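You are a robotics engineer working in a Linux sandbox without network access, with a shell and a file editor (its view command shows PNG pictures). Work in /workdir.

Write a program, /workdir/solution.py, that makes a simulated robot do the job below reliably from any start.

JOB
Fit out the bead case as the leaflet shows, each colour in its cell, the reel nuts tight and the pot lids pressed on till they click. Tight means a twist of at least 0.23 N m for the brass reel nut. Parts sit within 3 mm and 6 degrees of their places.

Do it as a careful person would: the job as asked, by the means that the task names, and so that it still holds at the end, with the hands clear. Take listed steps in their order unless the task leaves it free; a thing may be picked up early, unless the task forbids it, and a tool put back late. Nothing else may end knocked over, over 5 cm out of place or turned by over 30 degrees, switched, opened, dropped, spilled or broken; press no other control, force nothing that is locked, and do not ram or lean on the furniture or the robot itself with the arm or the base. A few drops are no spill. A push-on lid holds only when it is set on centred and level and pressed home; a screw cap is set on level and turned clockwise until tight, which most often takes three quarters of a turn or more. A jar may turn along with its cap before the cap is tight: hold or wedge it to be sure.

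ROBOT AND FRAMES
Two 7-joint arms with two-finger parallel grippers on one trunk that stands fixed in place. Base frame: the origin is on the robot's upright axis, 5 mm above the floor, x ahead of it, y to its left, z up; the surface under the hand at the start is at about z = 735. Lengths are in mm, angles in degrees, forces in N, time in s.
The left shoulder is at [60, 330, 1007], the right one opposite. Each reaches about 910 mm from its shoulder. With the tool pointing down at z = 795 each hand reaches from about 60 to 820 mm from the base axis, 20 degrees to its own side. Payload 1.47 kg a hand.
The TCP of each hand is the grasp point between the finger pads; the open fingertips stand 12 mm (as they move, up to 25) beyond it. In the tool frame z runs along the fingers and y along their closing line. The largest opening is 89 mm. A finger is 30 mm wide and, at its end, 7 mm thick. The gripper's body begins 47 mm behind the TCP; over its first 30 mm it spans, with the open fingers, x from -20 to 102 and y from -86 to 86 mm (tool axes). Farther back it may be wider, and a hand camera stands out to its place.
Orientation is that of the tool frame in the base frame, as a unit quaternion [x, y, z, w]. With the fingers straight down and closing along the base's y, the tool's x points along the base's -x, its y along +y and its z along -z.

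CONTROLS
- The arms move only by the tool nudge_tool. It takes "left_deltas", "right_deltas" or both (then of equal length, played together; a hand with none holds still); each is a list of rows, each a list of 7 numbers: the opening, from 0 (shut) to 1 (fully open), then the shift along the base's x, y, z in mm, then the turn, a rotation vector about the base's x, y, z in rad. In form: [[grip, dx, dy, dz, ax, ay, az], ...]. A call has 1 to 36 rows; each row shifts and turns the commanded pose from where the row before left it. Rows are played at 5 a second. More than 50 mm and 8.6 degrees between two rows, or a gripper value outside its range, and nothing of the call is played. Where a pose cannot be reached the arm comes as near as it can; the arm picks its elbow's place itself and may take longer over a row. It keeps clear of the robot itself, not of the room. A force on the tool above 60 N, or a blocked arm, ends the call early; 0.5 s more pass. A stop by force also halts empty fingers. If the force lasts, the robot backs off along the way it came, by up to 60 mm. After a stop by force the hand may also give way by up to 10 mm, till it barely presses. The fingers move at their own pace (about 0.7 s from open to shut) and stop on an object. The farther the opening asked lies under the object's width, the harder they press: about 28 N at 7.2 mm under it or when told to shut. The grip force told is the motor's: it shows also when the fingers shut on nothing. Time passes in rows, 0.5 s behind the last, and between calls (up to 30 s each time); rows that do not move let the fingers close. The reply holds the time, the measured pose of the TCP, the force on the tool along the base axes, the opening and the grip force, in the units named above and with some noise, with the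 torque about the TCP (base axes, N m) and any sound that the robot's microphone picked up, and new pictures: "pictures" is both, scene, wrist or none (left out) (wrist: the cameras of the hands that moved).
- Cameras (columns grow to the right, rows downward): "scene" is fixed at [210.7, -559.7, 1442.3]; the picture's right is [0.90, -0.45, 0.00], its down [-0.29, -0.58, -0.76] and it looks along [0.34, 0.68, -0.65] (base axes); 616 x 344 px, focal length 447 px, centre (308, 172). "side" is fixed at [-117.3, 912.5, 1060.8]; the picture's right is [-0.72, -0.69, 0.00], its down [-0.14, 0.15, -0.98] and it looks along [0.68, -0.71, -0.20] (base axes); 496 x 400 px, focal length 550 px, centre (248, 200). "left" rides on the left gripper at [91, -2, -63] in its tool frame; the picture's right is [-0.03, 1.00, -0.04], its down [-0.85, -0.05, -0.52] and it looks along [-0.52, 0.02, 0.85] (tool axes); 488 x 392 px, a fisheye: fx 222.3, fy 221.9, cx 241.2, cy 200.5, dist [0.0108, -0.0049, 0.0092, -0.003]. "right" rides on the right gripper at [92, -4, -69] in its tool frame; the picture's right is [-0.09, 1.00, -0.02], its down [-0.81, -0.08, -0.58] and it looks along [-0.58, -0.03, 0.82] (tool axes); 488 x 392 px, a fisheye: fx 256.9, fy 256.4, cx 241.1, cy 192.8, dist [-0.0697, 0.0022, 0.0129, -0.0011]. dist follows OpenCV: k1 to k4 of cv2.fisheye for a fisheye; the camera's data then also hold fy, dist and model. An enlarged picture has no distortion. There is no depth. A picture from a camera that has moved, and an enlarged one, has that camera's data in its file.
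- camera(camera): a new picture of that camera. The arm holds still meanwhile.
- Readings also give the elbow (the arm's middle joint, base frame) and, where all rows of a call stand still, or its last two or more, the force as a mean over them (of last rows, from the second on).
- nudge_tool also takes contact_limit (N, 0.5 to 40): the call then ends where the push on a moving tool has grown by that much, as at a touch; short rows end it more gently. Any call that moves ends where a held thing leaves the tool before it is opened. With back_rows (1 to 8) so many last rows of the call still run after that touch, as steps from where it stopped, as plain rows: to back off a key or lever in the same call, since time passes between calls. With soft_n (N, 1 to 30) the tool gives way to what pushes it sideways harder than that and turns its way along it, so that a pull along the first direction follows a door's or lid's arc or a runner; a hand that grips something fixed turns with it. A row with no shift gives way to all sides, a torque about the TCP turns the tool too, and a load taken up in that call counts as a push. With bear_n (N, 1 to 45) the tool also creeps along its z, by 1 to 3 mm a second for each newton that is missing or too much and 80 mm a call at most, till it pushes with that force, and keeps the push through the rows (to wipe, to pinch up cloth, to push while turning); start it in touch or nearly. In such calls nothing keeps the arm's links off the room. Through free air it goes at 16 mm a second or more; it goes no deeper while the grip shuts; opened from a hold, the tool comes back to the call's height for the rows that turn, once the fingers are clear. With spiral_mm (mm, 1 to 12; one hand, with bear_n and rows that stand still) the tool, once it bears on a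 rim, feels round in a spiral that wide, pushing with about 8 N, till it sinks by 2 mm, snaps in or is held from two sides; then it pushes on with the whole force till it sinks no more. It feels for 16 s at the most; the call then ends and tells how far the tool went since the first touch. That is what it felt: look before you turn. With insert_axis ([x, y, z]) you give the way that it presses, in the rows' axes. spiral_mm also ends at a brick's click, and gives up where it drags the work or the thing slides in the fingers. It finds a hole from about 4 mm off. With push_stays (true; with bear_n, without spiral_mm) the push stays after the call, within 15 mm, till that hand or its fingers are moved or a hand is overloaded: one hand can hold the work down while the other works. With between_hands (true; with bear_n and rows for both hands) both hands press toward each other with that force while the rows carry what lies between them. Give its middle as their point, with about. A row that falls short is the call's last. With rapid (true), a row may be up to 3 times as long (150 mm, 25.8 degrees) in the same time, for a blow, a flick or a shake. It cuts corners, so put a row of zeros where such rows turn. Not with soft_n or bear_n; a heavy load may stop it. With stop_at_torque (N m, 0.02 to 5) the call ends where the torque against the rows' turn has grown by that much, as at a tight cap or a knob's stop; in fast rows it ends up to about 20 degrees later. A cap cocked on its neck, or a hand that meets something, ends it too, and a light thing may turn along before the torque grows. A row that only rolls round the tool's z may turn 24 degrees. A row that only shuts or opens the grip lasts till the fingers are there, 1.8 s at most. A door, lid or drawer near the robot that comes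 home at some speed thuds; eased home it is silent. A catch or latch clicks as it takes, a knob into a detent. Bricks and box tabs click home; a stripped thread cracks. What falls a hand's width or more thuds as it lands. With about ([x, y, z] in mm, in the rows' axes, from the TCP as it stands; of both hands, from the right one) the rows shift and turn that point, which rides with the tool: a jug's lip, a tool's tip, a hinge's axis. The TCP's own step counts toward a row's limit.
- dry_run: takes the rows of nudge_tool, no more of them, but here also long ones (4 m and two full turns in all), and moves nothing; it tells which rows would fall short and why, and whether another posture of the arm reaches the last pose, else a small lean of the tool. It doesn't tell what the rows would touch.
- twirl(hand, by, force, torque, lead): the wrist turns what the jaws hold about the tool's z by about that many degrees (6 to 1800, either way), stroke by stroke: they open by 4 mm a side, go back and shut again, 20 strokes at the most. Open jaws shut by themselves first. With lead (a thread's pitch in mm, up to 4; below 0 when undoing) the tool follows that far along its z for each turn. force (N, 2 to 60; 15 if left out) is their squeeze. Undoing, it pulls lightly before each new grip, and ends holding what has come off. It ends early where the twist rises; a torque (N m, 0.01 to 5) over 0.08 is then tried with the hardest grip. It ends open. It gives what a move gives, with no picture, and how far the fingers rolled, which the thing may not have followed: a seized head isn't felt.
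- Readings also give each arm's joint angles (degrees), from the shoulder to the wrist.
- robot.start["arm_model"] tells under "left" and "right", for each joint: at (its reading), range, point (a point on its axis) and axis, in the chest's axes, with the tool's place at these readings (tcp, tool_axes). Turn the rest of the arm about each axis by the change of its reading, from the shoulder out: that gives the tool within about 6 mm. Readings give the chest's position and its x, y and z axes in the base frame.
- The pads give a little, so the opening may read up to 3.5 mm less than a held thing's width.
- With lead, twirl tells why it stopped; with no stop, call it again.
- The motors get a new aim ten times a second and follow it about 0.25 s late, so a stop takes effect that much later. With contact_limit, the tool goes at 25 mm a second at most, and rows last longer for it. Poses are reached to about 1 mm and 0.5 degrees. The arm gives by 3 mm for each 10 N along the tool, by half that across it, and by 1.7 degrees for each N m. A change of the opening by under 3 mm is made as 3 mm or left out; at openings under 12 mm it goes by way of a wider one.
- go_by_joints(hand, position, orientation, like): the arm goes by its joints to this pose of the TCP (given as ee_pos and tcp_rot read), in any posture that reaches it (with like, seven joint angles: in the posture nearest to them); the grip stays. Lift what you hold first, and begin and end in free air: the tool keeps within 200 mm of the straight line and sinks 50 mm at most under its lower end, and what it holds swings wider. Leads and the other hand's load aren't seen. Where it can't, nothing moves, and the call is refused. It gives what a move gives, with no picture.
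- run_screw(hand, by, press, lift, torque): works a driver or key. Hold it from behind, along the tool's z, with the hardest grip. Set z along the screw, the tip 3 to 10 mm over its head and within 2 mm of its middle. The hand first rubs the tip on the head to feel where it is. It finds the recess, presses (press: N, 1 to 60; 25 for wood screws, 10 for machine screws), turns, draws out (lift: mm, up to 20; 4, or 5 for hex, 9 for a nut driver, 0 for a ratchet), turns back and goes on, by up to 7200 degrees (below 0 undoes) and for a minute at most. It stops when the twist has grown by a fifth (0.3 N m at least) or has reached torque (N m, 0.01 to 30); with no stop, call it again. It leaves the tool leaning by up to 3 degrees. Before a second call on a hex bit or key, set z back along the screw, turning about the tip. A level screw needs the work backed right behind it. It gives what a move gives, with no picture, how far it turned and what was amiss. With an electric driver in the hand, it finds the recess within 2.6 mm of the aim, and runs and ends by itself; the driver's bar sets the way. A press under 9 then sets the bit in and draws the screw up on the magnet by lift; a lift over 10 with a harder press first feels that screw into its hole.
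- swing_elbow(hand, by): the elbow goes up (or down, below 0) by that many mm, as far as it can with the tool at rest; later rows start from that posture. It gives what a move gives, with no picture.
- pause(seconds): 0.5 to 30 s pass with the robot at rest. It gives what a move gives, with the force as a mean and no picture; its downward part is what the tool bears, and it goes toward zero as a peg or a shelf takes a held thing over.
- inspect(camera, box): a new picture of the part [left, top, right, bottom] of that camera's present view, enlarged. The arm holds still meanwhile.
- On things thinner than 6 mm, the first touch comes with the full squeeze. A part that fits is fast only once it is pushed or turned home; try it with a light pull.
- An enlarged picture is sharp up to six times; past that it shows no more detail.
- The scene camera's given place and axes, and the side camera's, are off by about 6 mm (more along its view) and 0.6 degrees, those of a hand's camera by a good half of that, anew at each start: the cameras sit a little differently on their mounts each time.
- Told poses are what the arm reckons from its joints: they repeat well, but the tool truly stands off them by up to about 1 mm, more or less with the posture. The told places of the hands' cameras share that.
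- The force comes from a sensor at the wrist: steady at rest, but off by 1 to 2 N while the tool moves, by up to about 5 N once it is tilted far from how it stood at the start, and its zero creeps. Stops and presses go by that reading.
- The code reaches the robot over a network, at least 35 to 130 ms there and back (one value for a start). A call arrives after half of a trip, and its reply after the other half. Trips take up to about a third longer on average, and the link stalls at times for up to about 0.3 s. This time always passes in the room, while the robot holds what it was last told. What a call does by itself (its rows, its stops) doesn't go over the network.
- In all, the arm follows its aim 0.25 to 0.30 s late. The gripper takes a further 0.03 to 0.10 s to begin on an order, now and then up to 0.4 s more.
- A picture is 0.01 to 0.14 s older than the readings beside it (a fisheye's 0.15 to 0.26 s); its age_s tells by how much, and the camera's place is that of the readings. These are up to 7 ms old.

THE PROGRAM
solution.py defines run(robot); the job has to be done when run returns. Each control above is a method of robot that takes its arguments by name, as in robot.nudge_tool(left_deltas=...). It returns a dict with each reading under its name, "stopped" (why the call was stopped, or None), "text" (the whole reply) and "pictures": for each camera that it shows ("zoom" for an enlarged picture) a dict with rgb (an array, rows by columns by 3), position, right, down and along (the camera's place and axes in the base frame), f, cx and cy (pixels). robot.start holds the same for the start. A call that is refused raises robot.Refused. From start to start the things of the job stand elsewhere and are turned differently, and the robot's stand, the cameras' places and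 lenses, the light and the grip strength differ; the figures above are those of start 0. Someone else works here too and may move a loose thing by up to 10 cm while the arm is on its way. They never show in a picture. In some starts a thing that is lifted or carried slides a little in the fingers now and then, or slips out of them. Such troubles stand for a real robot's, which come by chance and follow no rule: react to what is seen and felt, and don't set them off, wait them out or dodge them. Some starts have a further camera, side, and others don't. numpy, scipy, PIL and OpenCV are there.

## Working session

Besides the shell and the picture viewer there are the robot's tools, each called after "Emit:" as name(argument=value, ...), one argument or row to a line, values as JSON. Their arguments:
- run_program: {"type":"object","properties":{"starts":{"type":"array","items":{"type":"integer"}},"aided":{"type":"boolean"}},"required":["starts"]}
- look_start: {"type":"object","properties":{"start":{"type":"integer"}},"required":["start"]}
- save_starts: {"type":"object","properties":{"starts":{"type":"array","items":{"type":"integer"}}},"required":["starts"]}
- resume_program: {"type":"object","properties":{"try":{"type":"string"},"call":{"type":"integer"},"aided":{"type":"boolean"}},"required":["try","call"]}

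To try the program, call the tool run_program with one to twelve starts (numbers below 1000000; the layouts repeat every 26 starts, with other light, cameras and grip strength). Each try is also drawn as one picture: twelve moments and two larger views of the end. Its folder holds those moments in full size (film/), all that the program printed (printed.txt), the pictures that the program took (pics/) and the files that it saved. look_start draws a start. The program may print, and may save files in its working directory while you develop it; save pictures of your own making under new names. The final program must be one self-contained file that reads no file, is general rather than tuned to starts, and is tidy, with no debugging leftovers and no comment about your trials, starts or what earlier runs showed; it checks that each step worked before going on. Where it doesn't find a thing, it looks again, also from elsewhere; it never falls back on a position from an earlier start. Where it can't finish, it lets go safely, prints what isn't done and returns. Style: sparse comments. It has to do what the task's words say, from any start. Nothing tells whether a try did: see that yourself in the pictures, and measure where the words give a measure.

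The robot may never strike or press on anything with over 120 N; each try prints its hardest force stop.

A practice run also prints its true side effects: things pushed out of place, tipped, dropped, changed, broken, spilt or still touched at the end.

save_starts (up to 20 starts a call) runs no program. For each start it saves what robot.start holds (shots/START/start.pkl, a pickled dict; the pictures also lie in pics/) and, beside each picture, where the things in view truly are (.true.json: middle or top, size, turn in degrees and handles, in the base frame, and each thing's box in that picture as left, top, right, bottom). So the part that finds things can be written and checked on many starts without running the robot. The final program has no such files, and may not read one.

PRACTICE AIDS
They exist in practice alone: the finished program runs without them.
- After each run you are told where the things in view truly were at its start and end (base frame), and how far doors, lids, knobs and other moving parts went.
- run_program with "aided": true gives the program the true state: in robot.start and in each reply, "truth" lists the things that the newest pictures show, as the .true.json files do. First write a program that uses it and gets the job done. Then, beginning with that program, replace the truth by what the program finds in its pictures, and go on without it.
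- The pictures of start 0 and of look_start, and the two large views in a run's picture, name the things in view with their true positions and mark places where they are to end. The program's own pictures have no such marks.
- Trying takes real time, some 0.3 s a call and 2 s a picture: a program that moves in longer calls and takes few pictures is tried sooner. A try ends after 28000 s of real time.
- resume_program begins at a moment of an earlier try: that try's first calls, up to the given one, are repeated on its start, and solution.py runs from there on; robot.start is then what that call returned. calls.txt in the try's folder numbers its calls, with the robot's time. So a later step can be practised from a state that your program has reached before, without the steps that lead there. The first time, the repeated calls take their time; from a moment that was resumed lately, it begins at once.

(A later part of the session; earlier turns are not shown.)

```bash
cd /workdir; cat src/c_edges.py src/c_shapes.py src/f_bench.py
```

```text
RED, BLUE, YELLOW, LIGHT, ANY = np.array([[1, 0, 0], [0, 0, 1], [0.5, 0.5, -1], [0.33, 0.33, 0.33], [0, 0, 0]])


def gripper_boxes(opening):
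    """The hand as boxes (low corner, high corner) in its tool frame."""
    tip, y = fingertip(opening), opening / 2
    wide = max(60, y + 42)
    half = np.array([[[-15, y, tip - 42], [15, y + 7, tip]], [[-7, y, tip - 42], [7, y + 14, tip - 11]],
                     [[-18, y, -60], [18, y + 27, tip - 41]], [[-20, 0, -80], [20, wide, tip - 58]],
                     [[-42, 0, -300], [48, 64, -58]], [[48, 0, -130], [112, 26, -45]]])
    return np.concatenate([half, np.sort(half * [1, -1, 1], axis=1)])


def clearance(pos, axes, opening, points):
    local, boxes = ((points - pos) @ axes)[:, None], gripper_boxes(opening)
    return norm(local - np.clip(local, boxes[:, 0], boxes[:, 1]), axis=2).min(initial=99)


def seen(view, points):
    """Which points lie in the picture and are not behind the camera's own fingers."""
    pixels = view.project(points)
    good = ((pixels > 2) & (pixels < np.array(view.rgb.shape[1::-1]) - 3)).all(-1)
    pos, axes, opening = view.tool
    eye, rays = (view.pos - pos) @ axes, (points - view.pos) @ axes + 1e-9
    for low, high in gripper_boxes(opening):
        if high[0] < eye[0]:
            a, b = (low - 1 - eye) / rays, (high + 1 - eye) / rays
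            enter, leave = np.minimum(a, b).max(-1), np.maximum(a, b).min(-1)
            good &= (enter > leave) | (enter > 1) | (leave < 0)
    return good


def edge(points, along, across, change):
    """Rows of: point, direction of the edge, direction across it, and the colour that grows that way."""
    return np.hstack(np.broadcast_arrays(np.atleast_2d(points), along, across, change)).astype(float)


def line(a, b, across, change, count):
    along = np.subtract(b, a)
    return edge(np.linspace(a, b, count), along / norm(along), across, change)


def hoop(radius, z, change, count=48):
    return edge(radius * circle(count) + z * UP, np.cross(UP, circle(count)), circle(count), change)


def match_edges(view, edges, pos, axes, reach):
    """Seeks each edge point up to reach mm across its edge; gives the rows found, their pixels and normals."""
    points = pos + edges[:, :3] @ axes.T
    pixels = view.project(points)
    along = view.project(points + 0.1 * edges[:, 3:6] @ axes.T) - pixels
    normals = along[:, ::-1] * [1, -1] / (norm(along, axis=1)[:, None] + 1e-9)
    across = view.project(points + 0.1 * edges[:, 6:9] @ axes.T) - pixels
    normals *= np.sign((normals * across).sum(1))[:, None]
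    width = float(np.clip(reach * view.f / norm(pos - view.pos), 2, 60))
    offsets = np.arange(-int(2 * width) - 4, int(2 * width) + 5) / 2
    image = cv2.GaussianBlur(view.rgb.astype(np.float32), (0, 0), 0.7)
    grid = pixels[:, None] + offsets[:, None] * normals[:, None]
    profile = sum(view.sample(grid + k * (normals[:, ::-1] * [1, -1])[:, None], image) for k in (-1.5, 0, 1.5)) / 3
    slope = ndimage.gaussian_filter1d(profile, 1.2, axis=1, order=1, mode='nearest') * 2 / view.white
    score = np.where(edges[:, 9:].any(1)[:, None], (slope * edges[:, None, 9:]).sum(2), norm(slope, axis=2) / 2)
    score *= ((grid > 3) & (grid < np.array(view.rgb.shape[1::-1]) - 4)).all(2)
    best = (score * np.exp(-0.5 * (offsets / width) ** 2))[:, 4:-4].argmax(1) + 4
    before, peak, after = (score[np.arange(len(edges)), best + k] for k in (-1, 0, 1))
    visible = seen(view, points)
    found = visible & (peak > 0.012) & (peak >= before) & (peak >= after)
    shift = offsets[best] + 0.25 * (after - before) / np.maximum(2 * peak - before - after, 1e-9)
    return found, pixels + shift[:, None] * normals, normals, visible.sum()


def fit(views, shape, place, spread, reaches, roughness=0.12):
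    """Fits a shape to the pictures' edges.

    place(x) gives the shape's position and scaled axes; x starts at zero and is expected within spread.
    shape(eye) gives the edges to be seen from eye, in the shape's own frame.
    Returns x and the share of the edge points that agree with it.
    """
    spread = np.array(spread, float)
    x, share = 0 * spread, 0.
    for reach in reaches:
        pos, axes = place(x)
        matches, total = [], 0
        for view in views:
            edges = shape(np.linalg.solve(axes, view.pos - pos))
            found, pixels, normals, count = match_edges(view, edges, pos, axes, max(reach, 4 * roughness))
            grain = np.hypot(0.4, roughness * view.f / norm(pos - view.pos))
            matches.append((view, edges[found, :3], pixels[found], normals[found] / grain))
            total += count

        def misses(x):
            pos, axes = place(x)
            return np.concatenate([((v.project(pos + p @ axes.T) - at) * n).sum(1) for v, p, at, n in matches])
        for soft in (4 * reach, 2 * reach, reach, reach):
            miss = misses(x)
            slopes = np.array([misses(x + step) - miss for step in np.diag(spread * 1e-3)]).T * 1e3
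            weighted = slopes.T * 0.2 / (1 + (miss / max(soft, 1)) ** 2)
            x = x - spread * np.linalg.solve(weighted @ slopes + np.eye(len(x)), weighted @ miss + x / spread)
        share = (abs(misses(x)) < 2.5).sum() / max(total, 20)
    return x, share


def barrel(eye, radius, low, high, change):
    """The outline of an upright cylinder."""
    foot, top = hoop(radius, low, change), hoop(radius, high, change)
    near = circle(48) @ eye > radius
    edges = [foot[near], top[~near]]
    if norm(eye[:2]) > 1.5 * radius:
        for side in (-1, 1):
            out = rz(bearing(eye) + side * np.degrees(np.arccos(radius / norm(eye[:2]))))[:, 0]
            edges.append(line(radius * out + low * UP, radius * out + high * UP, out, change, int((high - low) / 2.2)))
    return np.vstack(edges)


def case_edges(eye):
    edges = []
    for k in range(4):
        (depth, width), (out, along, _) = np.roll(CASE_HALF, k), rz(90 * k).T

        def side(inset, z, change):
            middle, half = (depth - inset) * out + z * UP, (width - inset - 3) * along
            edges.append(line(middle - half, middle + half, out, change, int(width / 3)))
        side(WALL, RIM, RED)
        if eye @ out < depth - 3:
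            side(0, RIM, BLUE)
        elif eye @ out - depth > 0.12 * eye[2]:
            side(0, 0, BLUE)
            side(0, RIM, -RED)
    return np.vstack(edges)


def divider_edges(eye, half):
    """The top's outline; where a face shows as a mere sliver, that face's foot."""
    (along, across, _), height = np.eye(3), HEIGHT['long divider']
    edges = []
    for side in (-1, 1):
        face, end = side * THICKNESS / 2 * across, side * half * along
        for out, run, count in ((face, 0.97 * end, int(half / 3)), (end, 0.3 * face, 5)):
            slant = (eye - out) @ out / norm(out) / eye[2]
            middle = out + height * UP * (not 0 < slant < 0.12)
            edges.append(line(middle - run, middle + run, out, -LIGHT if out is face and slant >= 0.12 else ANY, count))
    return np.vstack(edges)


class Part:
    """A thing of the set; pos is the middle of its foot."""

    def __init__(self, kind, pos, yaw=0, colour=(1, 1, 1)):
        self.kind, self.pos, self.axes, self.colour = kind, np.array(pos, float), rz(yaw), np.array(colour, float)
        self.seat = None

    def edges(self, eye):
        top = HEIGHT[self.kind]
        if self.kind == 'case':
            return case_edges(eye)
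        if self.kind == 'reel':
            return np.vstack([hoop(12.7, top, -LIGHT), hoop(19.5, top, LIGHT)])
        if self.kind == 'lid':
            return np.vstack([hoop(16.1, top, ANY), barrel(eye, RADIUS['lid'], 0, top - 0.8, ANY)])
        if self.kind == 'nut':
            return np.vstack([hoop(4, top, ANY, 20), barrel(eye, RADIUS['nut'], 0.8, top - 0.55, -YELLOW)])
        if self.kind == 'pot':
            chroma = self.colour - self.colour.mean()
            return barrel(eye, 20.2, 5.5, BEADS_TOP, -chroma / norm(chroma))
        return divider_edges(eye, HALF_LENGTH[self.kind])


COUNT = {'long divider': 1, 'short divider': 3, 'reel': 2, 'nut': 2, 'pot': 6, 'lid': 6}
ENOUGH = {'case': 0.3, 'long divider': 0.4, 'short divider': 0.4, 'reel': 0.33, 'nut': 0.25, 'pot': 0.19, 'lid': 0.4}
TABLE_MIDDLE, TABLE_HALF = np.array([580., 0, 0]), (380, 700)


class Bench:
    """What is known of the things on the table."""

    def __init__(self, views):
        rim, score, yaw = spot_case(views, TABLE_MIDDLE + 775 * UP, TABLE_HALF)
        if score < 0.5:
            raise Lost('the case is not to be seen')
        self.case, self.scale = Part('case', rim - RIM * UP, yaw), 1.02
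        self.leaflet, self.loose, self.fitted = None, [], []
        self.level, self.clutter, self.strange = self.case.pos[2], np.zeros((0, 3)), np.zeros((0, 3))

    def in_case(self, point):
        return self.case.pos + self.scale * np.asarray(point) @ self.case.axes.T

    def over_case(self, points, margin=0):
        return (abs((points - self.case.pos) @ self.case.axes)[..., :2] < self.scale * CASE_HALF + margin).all(-1)

    def top(self, part):
        return part.pos + self.scale * HEIGHT[part.kind] * part.axes[:, 2]

    def outline(self, part):
        if part.kind in RADIUS:
            points = RADIUS[part.kind] * circle(32)
        elif part.kind in HALF_LENGTH:
            points = corners(np.linspace(-1, 1, 31) * HALF_LENGTH[part.kind], [-THICKNESS / 2, THICKNESS / 2], [0])
        else:
            square = circle(120) / abs(circle(120)).max(1)[:, None]
            points = np.vstack([square * [*CASE_HALF, 0], square * [*CASE_HALF - WALL, 0],
                                np.c_[CELLS[::4], [POST_TIP - RIM] * 2]])
        return self.top(part) + self.scale * points @ part.axes.T

    def refine(self, part, views, leeway, reaches=(3, 1.5, 1)):
        """Moves part to where the views show it, given its leeway along and about its own axes; False if not seen."""
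        top, axes = self.top(part), part.axes

        def place(x):
            turned = self.scale * axes @ spin(x[3:])
            return top + axes @ x[:3] - HEIGHT[part.kind] * turned[:, 2], turned
        x, part.share = fit(views, part.edges, place, np.maximum(leeway, 1e-3), reaches, 0.45 if part.kind == 'pot' else 0.12)
        if part.share >= ENOUGH[part.kind]:
            part.pos, part.axes = place(x)[0], axes @ spin(x[3:])
        return part.share >= ENOUGH[part.kind]

    def calibrate(self, all_views, hands, levels=None):
        """Fits the case, its scale and the cameras' seats; levels are the table's heights as the hands felt them."""
        views = [view for view in all_views if seen(view, self.outline(self.case)).mean() > 0.3]
        pos, axes, scale = self.case.pos, self.case.axes, self.scale
        if levels:
            pos[2] = np.mean(levels)

        def place(x):
            for view in all_views:
                k = hands.index(view.hand)
                view.correct(view.hand.mount + x[5:].reshape(-1, 6)[k])
                view.pos[2] += pos[2] - levels[k] if levels else 0
            return pos + x[:3], rz(x[3]) @ axes * (scale + x[4])
        x, share = fit(views, case_edges, place, [10, 10, 1e-3 if levels else 10, 3, 0.05] + [3, 3, 4, 0.5, 0.5, 0.5] * 2,
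                       (4, 3, 2, 1, 1) if levels else (20, 16, 12, 10, 8, 6, 5, 4, 3, 2, 1))
        if share < 0.45:
            raise Lost('the pictures of the case do not agree')
        self.case.pos, self.case.axes, self.scale = place(x)[0], rz(x[3]) @ axes, scale + x[4]
        self.level = self.case.pos[2]
        around = self.in_case(np.vstack([radius * circle(40) for radius in (150, 170, 190)]))
        for hand, change in zip(hands, x[5:].reshape(-1, 6)):
            table = np.vstack([v.sample(v.project(around))[seen(v, around)] for v in views if v.hand is hand])
            table = table[table.min(1) > 0.6 * np.percentile(table.min(1), 80)]
            hand.mount, hand.tint = hand.mount + change, np.median(table / table.mean(1)[:, None], axis=0)
        if self.post_score(views, -1) > self.post_score(views, 1):
            self.case.axes = rz(180) @ self.case.axes

    def post_score(self, views, end):
        threads, score = self.in_case(corners([end * CELLS[0, 0]], CELLS[::4, 1], range(42, 54, 2))), 0
        for view in views:
            aside = np.cross(UP, threads - view.pos)
            middle, left, right = (view.sample(view.project(threads + k * aside / norm(aside, axis=1)[:, None]))[:, 2]
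                                   for k in (0, -6, 6))
            score += (np.maximum(middle - np.maximum(left, right), 0) * seen(view, threads)).sum()
        return score

    def find_case(self, views):
        self.case.pos[2] = self.level
        if self.refine(self.case, views, [2, 2, 0.5, 0, 0, 1], (5, 3, 1.5, 1)):
            return
        rim, _, yaw = spot_case(views, self.top(self.case), 280)
        old_yaw = bearing(self.case.axes[:, 0])
        case = Part('case', rim - self.scale * RIM * UP, old_yaw + wrap(yaw - old_yaw, 180))
        if not self.refine(case, views, [10, 10, 0.5, 0, 0, 3], (16, 12, 8, 5, 3, 1.5, 1)):
            raise Lost('the case is not where it was')
        self.case = case

    def sightings(self, kind, views, middle, half, count):
        """Round parts of this kind that the views show on the table, the surest first."""
        found = []
        for foot, score, colour in spot_round(kind, views, middle, half, self.scale, count + 6):
            part = Part(kind, foot, 0, colour)
            clear = [view for view in views if seen(view, self.outline(part)).all()]
            if score < 0.5 or not clear or self.leaflet.covers(foot) or self.over_case(foot):
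                continue
            if self.refine(part, clear, [3, 3, 0.3, 0, 0, 0], (3, 2, 1.5)):
                if kind == 'nut':
                    own_table = np.ptp(blend(views, level(foot, 30, 2)), axis=2) < 0.04
                    score *= ramp(own_table.mean(), 0.1, 0.25)
                found.append((score, part))
        return [part for score, part in sorted(found, key=lambda f: -f[0] - f[1].share / 2) if score > 0.5][:count]

    def take_stock(self, views):
        middle = TABLE_MIDDLE + self.level * UP
        wanted = {kind: count - sum(part.kind == kind for part in self.fitted) for kind, count in COUNT.items()}
        self.loose = [part for kind in RADIUS if wanted[kind]
                      for part in self.sightings(kind, views, middle, TABLE_HALF, wanted[kind])]
        kinds = [kind for kind in HALF_LENGTH for _ in range(wanted[kind])]
        if kinds:
            spots = spot_dividers(kinds, views, middle + 3 * UP, TABLE_HALF, self.scale, range(0, 180, 2),
                                  lambda points: self.leaflet.covers(points) | self.over_case(points))
            for kind, (foot, score, yaw) in zip(kinds, spots):
                part = Part(kind, foot, yaw)
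                clear = [view for view in views if seen(view, self.outline(part)).mean() > 0.5]
                if score > 0.5 and self.refine(part, clear, [3, 2, 3, 0, 0, 1], (3, 2, 1.5, 1)):
                    self.loose.append(part)
        self.clutter = spot_clutter(views, middle, TABLE_HALF)

    def note_strange(self, points):
        """Keeps those points as obstacles that stand high and belong to nothing known."""
        points = points[(points[:, 2] > self.level + 25) & ~self.leaflet.covers(points) & ~self.over_case(points, 15)]
        known = cKDTree(np.vstack([self.outline(part) for part in [self.case, *self.loose]])[:, :2])
        points = points[known.query(points[:, :2])[0] > 30]
        self.strange = points[cKDTree(points).query(points, 4)[0][:, -1] < 15]

    def remove(self, part):
        self.loose.remove(part)
        if part.kind in RADIUS:
            self.clutter = self.clutter[norm(flat(self.clutter - part.pos), axis=1) >
                                        RADIUS[part.kind] + 8 + 0.4 * HEIGHT[part.kind]]

    def settle(self, part):
        part.seat = (part.pos - self.case.pos) @ self.case.axes / self.scale, self.case.axes.T @ part.axes
        self.fitted.append(part)

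    def contents(self):
        for part in self.fitted:
            part.pos, part.axes = self.in_case(part.seat[0]), self.case.axes @ part.seat[1]
        return self.fitted

    def fitted_at(self, kind, pos):
        return min((part for part in self.contents() if part.kind == kind), key=lambda part: norm(part.pos - pos))

    def obstacles(self, but=None):
        parts = [part for part in [self.case, *self.loose, *self.contents()] if part is not but]
        return np.vstack([self.leaflet.points() - 15 * self.leaflet.axes[:, 0], *map(self.outline, parts)])

    def free_places(self, part):
        """Where part could stand on the table, the roomiest first: (part there, its distance from all else)."""
        ground = level(np.array([520., 0, self.level]), (240, 500), 10)
        taken = cKDTree(flat(np.vstack([self.clutter, self.obstacles(part)])))
        room = taken.query(flat(ground))[0] * ~self.over_case(ground) * ~self.leaflet.covers(ground)
        places = [moved(part, ground[at], yaw) for at, gap in peaks(room, 150, 3) if gap > 30
                  for yaw in range(0, 180, 180 if part.kind in RADIUS else 20)]
        places = [(there, taken.query(flat(self.outline(there)))[0].min()) for there in places]
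        return sorted((place for place in places if place[1] > 14), key=lambda place: -place[1])
```

```bash
cd /workdir; cat src/d_find.py src/e_leaflet.py; cat dev/build.sh dev/wrap.py dev/m1.py tmp/tr.sh
```

```text
def blend(views, grid):
    """The colours at a grid of points as a mean over the views, with the table's colour as white."""
    total, weights = np.zeros(grid.shape, np.float32), np.full(grid.shape[:2], 1e-4, np.float32)
    for view in views:
        coarse = grid[::4, ::4]
        rays = coarse - view.pos
        weight = ndimage.uniform_filter(seen(view, coarse) * 1., 5) * 2 - 1
        weight = np.maximum(weight, 0) ** 2 * (rays[..., 2] / norm(rays, axis=2)) ** 4
        for box in ndimage.find_objects((weight > 1e-3) * 1):
            part = tuple(slice(4 * b.start, 4 * b.stop) for b in box)
            fine = cv2.resize(weight[box], grid[part].shape[1::-1])
            total[part] += fine[..., None] * (view.sample(view.project(grid[part])) / view.white - 1)
            weights[part] += fine
    return 1 + total / weights[..., None]


def level(middle, half, step):
    x, y = (np.arange(-int(h / step), int(h / step) + 1) * step for h in np.broadcast_to(half, 2))
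    return middle + corners(x, y, [0]).reshape(len(x), len(y), 3)


def hsv(colours):
    colours = np.asarray(colours, np.float32)
    return np.moveaxis(cv2.cvtColor(colours.reshape(-1, 1, 3), cv2.COLOR_RGB2HSV).reshape(colours.shape), -1, 0)


def ramp(value, zero, one):
    return np.clip((value - zero) / (one - zero), 0, 1)


def correlate(image, pattern, mask, noise):
    """Normalised correlation; contrast below noise counts for little."""
    image, mask = image.astype(np.float32), mask / mask.sum()
    pattern = pattern - (pattern * mask).sum()
    pattern = pattern / np.sqrt((pattern ** 2 * mask).sum())
    variance = cv2.filter2D(image ** 2, -1, mask) - cv2.filter2D(image, -1, mask) ** 2
    return cv2.filter2D(image, -1, pattern * mask) / np.sqrt(np.maximum(variance, 0) + noise ** 2)


def peaks(score, count, gap):
    score, found = score.copy(), []
    for _ in range(count):
        i, j = np.unravel_index(score.argmax(), score.shape)
        found.append(((i, j), float(score[i, j])))
        cv2.circle(score, (int(j), int(i)), int(gap), -1, -1)
    return found


def round_score(kind, image, step):
    """How much each spot of a level picture looks like the top of this kind of part; step is in nominal mm."""
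    r = norm(level(0 * UP, RADIUS[kind] + 6, step), axis=2)
    hue, saturation, value = hsv(image)

    def mean(feature, low, high):
        band = ((r >= low) & (r < high)).astype(float)
        return cv2.filter2D(feature.astype(np.float32), -1, band / band.sum())

    def band(low, high):
        return ramp(r, low - 0.8, low + 0.8) * ramp(r, high + 0.8, high - 0.8)
    if kind == 'lid':
        score = correlate(image.min(2), band(16, 22.3) + 0.3 * (r < 16), (r > 13) & (r < 26), 0.03)
        return score * ramp(mean(saturation, 0, 21), 0.3, 0.2)
    if kind == 'reel':
        score = correlate(image.min(2), band(3.5, 12.8) + band(20.2, 22), r < 22, 0.04)
        return score * ramp(mean(saturation, 14, 19), 0.15, 0.3)
    if kind == 'nut':
        score = correlate(image[..., 0] + image[..., 1] - 2 * image[..., 2], band(3.3, 11), r < 15, 0.08)
        return score * ramp(mean(abs(hue - 42) < 22, 5, 10), 0.5, 0.85)
    grain = abs(value - cv2.GaussianBlur(value, (0, 0), 2.5 / step)) / (value + 0.1)
    score = correlate(saturation, band(-9, 20), r < 27, 0.05)
    return score * ramp(mean(saturation, 0, 15), 0.3, 0.45) * ramp(mean(grain, 0, 13), 0.008, 0.028)


def spot_round(kind, views, middle, half, scale, count):
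    """The likeliest places of such parts standing on the level of middle: (foot, score, colour)."""
    rise, step = scale * (BEADS_TOP if kind == 'pot' else HEIGHT[kind]) * UP, 1.25
    points = level(middle + rise, half, step)
    image = blend(views, points)
    low, high = {'reel': (14.5, 18.5), 'pot': (0, 14)}.get(kind, (5, 10))
    spots = []
    for at, score in peaks(round_score(kind, image, step / scale), count, 1.8 * RADIUS[kind] / step):
        r = norm(points - points[at], axis=2) / scale
        spots.append((points[at] - rise, score, np.median(image[(r > low) & (r < high)], axis=0)))
    return spots


def spot_dividers(kinds, views, middle, half, scale, yaws, barred):
    """The likeliest place of each divider, long before short: (foot, score, yaw)."""
    rise, step = scale * HEIGHT[kinds[0]] * UP, 1.5
    points = level(middle + rise, half, step)
    red, green, blue = np.moveaxis(blend(views, points), 2, 0)
    ridge = cv2.morphologyEx(red + green - blue, cv2.MORPH_TOPHAT, cv2.getStructuringElement(cv2.MORPH_ELLIPSE, (7, 7)))
    ridge = ramp(ridge, 0, 0.35) * ramp(red / (green + 0.01), 1.36, 1.24) * ramp(blue / (green + 0.01), 0.99, 0.92)
    ridge[barred(points)] = 0
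    spots = []
    for kind in kinds:
        length = scale * HALF_LENGTH[kind]
        offsets, best = level(0 * UP, length + 14, step), (-1,)
        for yaw in yaws:
            along, across, _ = np.moveaxis(abs(offsets @ rz(yaw)), 2, 0)
            top, beyond = ramp(across, 2.5, 0.5) * (along < length), (across < 3) & (abs(along - length - 8) < 5)
            score = cv2.filter2D(ridge, -1, (top - beyond) / top.sum())
            at = np.unravel_index(score.argmax(), score.shape)
            best = max(best, (float(score[at]), at, yaw))
        score, at, yaw = best
        spots.append((points[at] - rise, score, yaw))
        ridge[(abs((points - points[at]) @ rz(yaw)) < [length + 10, 12, 1]).all(2)] = 0
    return spots


def spot_case(views, middle, half):
    """The case's rough place, from its dark lining inside the brown rim: (rim's middle, score, yaw)."""
    points, offsets = level(middle, half, 4), level(0 * UP, 160, 4)
    image = blend(views, points)
    dark, brown = ramp(image.max(2), 0.75, 0.45), ramp(image[..., 0] - image[..., 2], 0.05, 0.25)
    best = (-9,)
    for yaw in range(0, 180, 3):
        out = (abs(offsets @ rz(yaw))[..., :2] - [124, 65]).max(2)
        lining, rim, around = out < -18, abs(out + 5) < 6, abs(out - 14) < 5
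        score = (cv2.filter2D(dark, -1, lining / lining.sum() - around / around.sum()) +
                 cv2.filter2D(brown, -1, rim / rim.sum() - lining / lining.sum()))
        at = np.unravel_index(score.argmax(), score.shape)
        best = max(best, (float(score[at]) / 2, at, yaw))
    return points[best[1]], best[0], best[2]


def spot_clutter(views, middle, half):
    """The points of a level that don't look like bare table."""
    ground = level(middle, half, 2.5)
    image = blend(views, ground)
    light, tinge = image.min(2), np.ptp(cv2.blur(image, (5, 5)), axis=2)
    busy = (cv2.morphologyEx(light, cv2.MORPH_GRADIENT, np.ones((3, 3))) > 0.15) | (light < 0.55) | (tinge > 0.05)
    return ground[::2, ::2][busy[::2, ::2]]


def triangulate(views):
    """Points in space from features that two views share."""
    sift, matcher, found, points = cv2.SIFT_create(500), cv2.BFMatcher(), [], [np.zeros((0, 3))]
    for view in views:
        keys, looks = sift.detectAndCompute(cv2.cvtColor(view.rgb, cv2.COLOR_RGB2GRAY), None)
        if len(keys) > 1:
            found.append((view.pos, view.ray(np.array([k.pt for k in keys])), looks))
    for i, (eye, rays, looks) in enumerate(found):
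        for other_eye, other_rays, other_looks in found[:i]:
            base = other_eye - eye
            if 100 < norm(base) < 320:
                pairs = np.array([(m.queryIdx, m.trainIdx) for m, second in matcher.knnMatch(looks, other_looks, 2)
                                  if m.distance < 0.8 * second.distance], int).reshape(-1, 2)
                a, b = rays[pairs[:, 0]], other_rays[pairs[:, 1]]
                normal = np.cross(a, b)
                depth = (np.cross(base, b) * normal).sum(1) / (normal ** 2).sum(1)
                meet = (abs(normal @ base) < 2 * norm(normal, axis=1)) & (depth > 100) & (depth < 800)
                points.append(eye + a[meet] * depth[meet, None])
    return np.vstack(points)


class Leaflet:
    """The leaning leaflet: its foot, its axes (back, left, up the page) and the colours of its plan from above."""
    LEAN, WIDTH, TALL, PLAN_AT, PLAN_SCALE = 30, 435, 340, -103, 0.56

    def __init__(self, views, points, level_z):
        self.score, self.colours = 0.45, None
        points = points[(points[:, 2] > level_z + 25) & (points[:, 0] > 600)] - level_z * UP
        for _ in range(3):
            if len(points) < 12:
                break
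            best, setback = (0,), points[:, 2] * np.tan(np.radians(self.LEAN))
            for yaw in np.arange(-50, 50, 0.5):
                depths = np.sort(points @ rz(yaw)[:, 0] - setback)
                counts = np.searchsorted(depths, depths + 6) - np.arange(len(depths))
                best = max(best, (counts.max(), yaw, depths[counts.argmax() + counts.max() // 2]))
            _, yaw, depth = best
            back, left, _ = (points @ rz(yaw)).T
            on_page = abs(back - setback - depth) < 7
            self.seek_plan(views, rz(yaw) @ [depth, np.median(left[on_page]), level_z], rz(yaw) @ spin([0, self.LEAN, 0]))
            points = points[~on_page]

    def seek_plan(self, views, foot, axes):
        page = level(np.array([50., 0, 0]), (60, 400), 1.25)[..., ::-1]
        image = blend(views, foot + page @ axes.T)
        image /= np.median(image[image.min(2) >= np.percentile(image.min(2), 60)], axis=0)
        offsets = level(0 * UP, (48, 84), 1.25)[..., 1::-1] * [-1, 1]
        for size in np.arange(0.88, 1.13, 0.02):
            plan = offsets / (size * self.PLAN_SCALE)
            out, r = (abs(plan) - CASE_HALF).max(2), norm(plan[:, :, None] - CELLS, axis=3)
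            score = (correlate(image.min(2), out > 0, out < 9, 0.05) +
                     correlate(image.max(2), r.min(2) < 21, r.min(2) < 26, 0.03)) / 2
            at = np.unravel_index(score.argmax(), score.shape)
            if score[at] > self.score:
                plan = (page - page[at])[..., 1:] * [-1, 1] / (size * self.PLAN_SCALE)
                paper = np.median(image[abs((abs(plan) - CASE_HALF).max(2) - 7) < 3], axis=0)
                self.colours = [np.median(image[abs(norm(plan - cell, axis=2) - middle) < half], axis=0) / paper
                                for cell, (middle, half) in zip(CELLS, ([(17, 2.5)] + [(0, 13)] * 3) * 2)]
                self.score, self.axes, self.size = score[at], axes, size
                self.foot = foot + axes[:, 1] * (page[at][1] - size * self.PLAN_AT)

    def points(self):
        page = corners([0], np.linspace(-0.52, 0.52, 32) * self.WIDTH, np.linspace(0, self.TALL, 24))
        return self.foot + self.size * page @ self.axes.T

    def covers(self, points):
        back, left, _ = np.moveaxis(flat(points - self.foot) @ self.axes, -1, 0)
        return (back > -10) & (abs(left) < self.size * self.WIDTH / 2 + back)
#!/bin/bash
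# build.sh main [run call]
cd /workdir; cat src/*.py dev/wrap.py dev/$1.py > solution.py
if [ -n "$2" ]; then python - "$2" "$3" <<'P'
import sys,pickle,base64
D=pickle.load(open('/workdir/runs/'+sys.argv[1]+'/log.pkl','rb')); n=int(sys.argv[2])
open('/workdir/solution.py','a').write(f"\nSTATE_N={n}\nSTATE={base64.b64encode(D['check'][n])!r}\n")
P
fi
python -m pyflakes solution.py 2>/dev/null | grep -v "STATE\|imported but\|redefinition"; python -c "import ast;ast.parse(open('/workdir/solution.py').read())"


# ---- dev wrapper ----
import pickle, time, traceback, sys, io, base64, zlib
np.set_printoptions(precision=2, suppress=True, linewidth=250)
LOG=[]; FITS=[]; OUT=open('trace.txt','w'); SPY=[None]; CHECK={}
def say(*a): print(*a,file=OUT); OUT.flush()
def callers(n=3):
    f=sys._getframe(2); names=[]
    while f:
        if isinstance(f.f_locals.get('self'),(Job,Bench,Hand)) and f.f_code.co_name[0]!='<' and f.f_code.co_name not in('play','look','look_at','look_with_load','shift','wrapped'): names.append(f.f_code.co_name)
        f=f.f_back
    return '<'.join(names[:n])
class Spy:
    def __init__(s,robot): s.r=robot; s.start=robot.start; s.Refused=robot.Refused; s.last=robot.start; s.n=0; s.truth=robot.start.get('truth'); SPY[0]=s
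    def __getattr__(s,name):
        if name.startswith('__'): raise AttributeError(name)
        def call(**k):
            s.n+=1
            r=getattr(s.r,name)(**k)
            if 'left_ee_pos' in r:
                s.last=r; c=k.get('hand') or ('left' if 'left_deltas' in k else 'right')
                ax=Rotation.from_quat(r[c+'_tcp_rot']).as_matrix()
                known=('ee_pos','tcp_rot','ft_force','wrist_torque','opening','grip_force','joint angles','elbow','time_s','mean force')
                extra=[l[:150] for l in r['text'].split('\n') if not any(l.split(':')[0].endswith(x) or l.startswith('chest') for x in known) and 'allow a turn' not in l]
                say(f"  #{s.n} t{r['time_s']:.0f} {c[0].upper()} {callers()}",np.array(r[c+'_ee_pos']),np.round(attitude(ax),1),'F',np.array(r[c+'_ft_force']),'T',r[c+'_wrist_torque'][2],'o',r[c+'_opening'],*(['g',r[c+'_grip_force']] if 'jaws' in callers() else []),'q',np.array(r[c+'_joint angles']).astype(int)[[0,2,4,6]],*extra)
            if r.get('truth'): s.truth=r['truth']
            if name=='inspect':
                p=dict(r['pictures']['zoom']); p.pop('rgb'); c=k['camera']
                e=dict(tag=callers(1),n=s.n,t=s.last.get('time_s'),hand=c,pic=p,box=k['box'],truth=r.get('truth'))
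                if c in('left','right'): e.update(p=s.last[c+'_ee_pos'],quat=s.last[c+'_tcp_rot'],o=s.last[c+'_opening'],q=s.last[c+'_joint angles'])
                LOG.append(e)
            return r
        return call
_look=Hand.look
def look(self,points):
    v=_look(self,points); v.n=SPY[0].n; return v
Hand.look=look
_refine=Bench.refine
def wrapped(self,part,views,leeway,*a):
    p0,a0=part.pos.copy(),part.axes.copy(); ok=_refine(self,part,views,leeway,*a); who=callers(2)
    if not who.startswith(('sightings','take_stock')):
        mid=(part.pos+self.top(part))/2
        T=[t for t in SPY[0].truth or [] if t['name'].endswith(part.kind) and norm(mid[:2]-t['centre'][:2])<12]
        say(f'  fit {who} {part.kind}',[v.n for v in views][-3:],f'share {part.share:.2f}','d',(part.pos-p0)@a0,turn_between(a0,part.axes)@a0,'at',part.pos,*(['ERR',np.r_[mid[:2]-T[0]['centre'][:2],part.pos[2]-T[0]['foot_top_z'][0]]] if T else []))
    FITS.append(dict(who=who,kind=part.kind,views=[v.n for v in views],p0=p0,a0=a0,pos=part.pos.copy(),axes=part.axes.copy(),colour=part.colour,share=part.share,leeway=leeway,case=(self.case.pos.copy(),self.case.axes.copy())))
    return ok
Bench.refine=wrapped
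class Pk(pickle.Pickler):
    def persistent_id(s,o):
        if isinstance(o,Spy): return 'robot'
        if isinstance(o,type) and globals().get(o.__name__) is o and o.__module__==__name__: return o.__name__
        if isinstance(o,np.ndarray) and o.dtype==np.uint8 and o.ndim==3: return o.shape
class Up(pickle.Unpickler):
    def persistent_load(s,i): return SPY[0] if i=='robot' else np.zeros(i,np.uint8) if isinstance(i,tuple) else globals()[i]
def checkpoint(job):
    b=io.BytesIO(); Pk(b).dump(job); CHECK[SPY[0].n]=zlib.compress(b.getvalue())
def run(robot):
    spy=Spy(robot); job=None
    try:
        if 'STATE' in globals():
            job=Up(io.BytesIO(zlib.decompress(base64.b64decode(STATE)))).load(); spy.n=STATE_N
        else: job=Job(spy)
        main(job)
    except Exception: say(traceback.format_exc()); print(traceback.format_exc()[-400:])
    finally:
        pickle.dump(dict(start=robot.start,log=LOG,fits=FITS,check=CHECK,mounts={h.name:h.mount for h in job.hands},tints={h.name:h.tint for h in job.hands},scale=job.bench and job.bench.scale),open('log.pkl','wb'))
def main(job):
    if job.steps is None:
        job.get_bearings(); b=job.bench
        say('case',b.case.pos,bearing(b.case.axes[:,0]),b.scale,[h.mount for h in job.hands])
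        say([(p.kind,p.pos.round()) for p in b.loose])
    fails=0
    while job.steps and fails<3:
        checkpoint(job); say('STEP',job.steps[0].name,SPY[0].n)
        try: job.do_step(); fails=0
        except Trouble as e:
            say('TROUBLE',e); print(SPY[0].n,job.steps[0].name,e); fails+=1
            job.recover(e)
            if fails==2:
                st=job.steps.pop(0); fails=0
                if st.part: job.bench.settle(st.part)
                else: job.bench.settle(job.planner.goal(Part(st.kind,UP),st))
    for h in job.hands: job.park(h)
    print('left',len(job.steps),'t',SPY[0].last['time_s'])
#!/bin/bash
awk -v a=$2 -v b=$3 '/^  #/{n=substr($1,2)+0} n>=a&&n<=b' /workdir/runs/$1/trace.txt | grep -E "^(  #|  fit|[A-Z]{4}|<run|[a-z]|[A-Za-z]*Error)" | sed -E 's/ +/ /g; s/\[ /[/g; s/ \]/]/g; s/\.( |\])/\1/g; s/stopped in row ([0-9]+) .{0,14}: the force on the tool changed.*/TOUCH\1/; s/<do_step//; s/<put_in//; s/-0( |\])/0\1/g; s/ q \[[^]]*\]//; s/; the commanded pose.*//' | cut -c1-${4:-200}
```

View /workdir/start0/pics/000_scene.png

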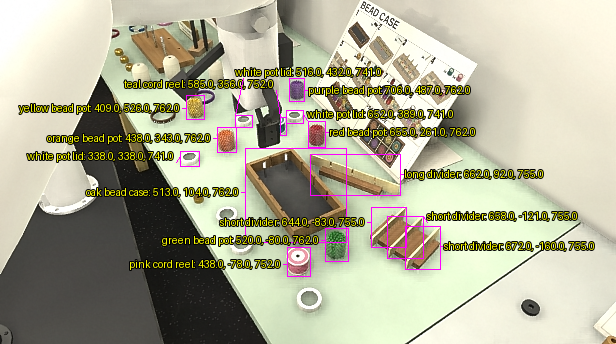

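```bash
cd /workdir; cat dev/e16.py | head -60; cat dev/sum.py; ls runs | tail -15; grep -c set_down runs/023_*/trace.txt; python dev/sum.py 023 | cut -c1-400
```

```text
def main(robot):
    R=H(robot,'right'); L=H(robot,'left'); park(L); park(R)
    def pr(t): print(t,R.p,Rot.from_matrix(R.R@np.diag([-1.,1,-1])).as_euler('ZYX',degrees=True))
    R.go([550,0,900],down(180),hold=2); pr('start')
    for i in range(12): R.rows([[1,.25,0,0,0,0,0]]); pr('x+.25')
    for i in range(12): R.rows([[1,-.25,0,0,0,0,0]]); pr('x-.25')
    for i in range(4): R.rows([[1,0,0,20,0,0,0]]); R.rows([[1,0,0,-20,0,0,0]]); pr('updown')
    for i in range(4): R.rows([[1,0,0,20,0,0,0]]+[[1,0,0,-4,0,0,0]]*5); pr('updown slow')
    a=np.radians(23.5)
    for i in range(4): R.rows([[1,0,0,0,0,0,a]]*5); R.rows([[1,0,0,0,0,0,-a]]*5); pr('roll')
    for i in range(4): R.rows([[1,0,0,0,0,0,a]]*5); R.jaws(30); R.rows([[R.grip,0,0,0,0,0,-a]]*5); R.jaws(89); pr('roll+jaws')
    for i in range(4): R.rows([[1,0,0,0,0,0,0]]*2); pr('hold')
    for i in range(4): R.rows([[1,40,20,0,0,0,0]]*3); R.rows([[1,-40,-20,0,0,0,0]]*3); pr('far')
    for i in range(4): R.rows([[1,0,0,0,0,0,0]]*2); pr('hold')
    for i in range(4): R.rows([[1,40,20,0,0,0,0]]*3+[[1,-40,-20,0,0,0,0]]*3); pr('far1')
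    for i in range(2): R.rows([[1,0,0,0,0,0,0]]*2); pr('hold')
    for i in range(6): R.rows([[1,0,0,-1,0,0,0]]*5,contact_limit=2); pr('guard')
import sys,re,glob
for pat in sys.argv[1:]:
  for f in sorted(glob.glob(f'/workdir/runs/{pat}*/trace.txt')):
    out=[]; prev=''
    for l in open(f):
        if l.startswith('STEP'): out.append([l.split()[1][:2],0,''])
        elif l.startswith('TROUBLE') and out: out[-1][2]+='!'
        elif l.startswith('  #') and out:
            w=l.split()[3]
            if w.startswith('ease<put_in') and not prev.startswith('ease<put_in'): out[-1][1]+=1
            if 'feel<set_down' in w and 'feel<set_down' not in prev: out[-1][2]+='>'
            if 'out of reach' in l or 'short by' in l: out[-1][2]+='r'
            if 'left the tool' in l: out[-1][2]+='D'
            if 'heard' in l and 'snap' not in l: out[-1][2]+='H'
            prev=w
    print(f.split('/')[-2][9:],' '.join(f"{a}{b if b!=1 else ''}{c}" for a,b,c in out))
021_start55
022_start26
022_start28
022_start37
023_start26
023_start28
023_start30
023_start32
023_start34
023_start36
023_start53
023_start55
024_start26
025_start26
026_start26
runs/023_start26/trace.txt:5
runs/023_start28/trace.txt:0
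runs/023_start30/trace.txt:0
runs/023_start32/trace.txt:5
runs/023_start34/trace.txt:21
runs/023_start36/trace.txt:16
runs/023_start53/trace.txt:0
runs/023_start55/trace.txt:5
26 lo sh sh sh re re nu nu> po po0! po po po po po li li li li li li
28 lo sh sh sh re re nu nu0rrr! nu0rrr! po0rrr! po po po po po po li li li li li li
30 lo0! lo sh sh sh re3 re nu nu po po0! po po po po po li li li li li li
32 lo9 sh sh sh3 re re nu nu po po po0! po po> po po li li li li li li
34 lo sh sh sh re re nu> nu po po po po po po> li li> li> li li li5
36 lo sh2 sh sh17!> sh re re nu nu po po0>! po po po po po li> li li li li li
53 lo sh sh sh re re nu4 nu0! nu po po po po po po li li li li li2 li
55 lo15 sh sh sh re re nu nu po po po0!> po po po po li li li li li li
```

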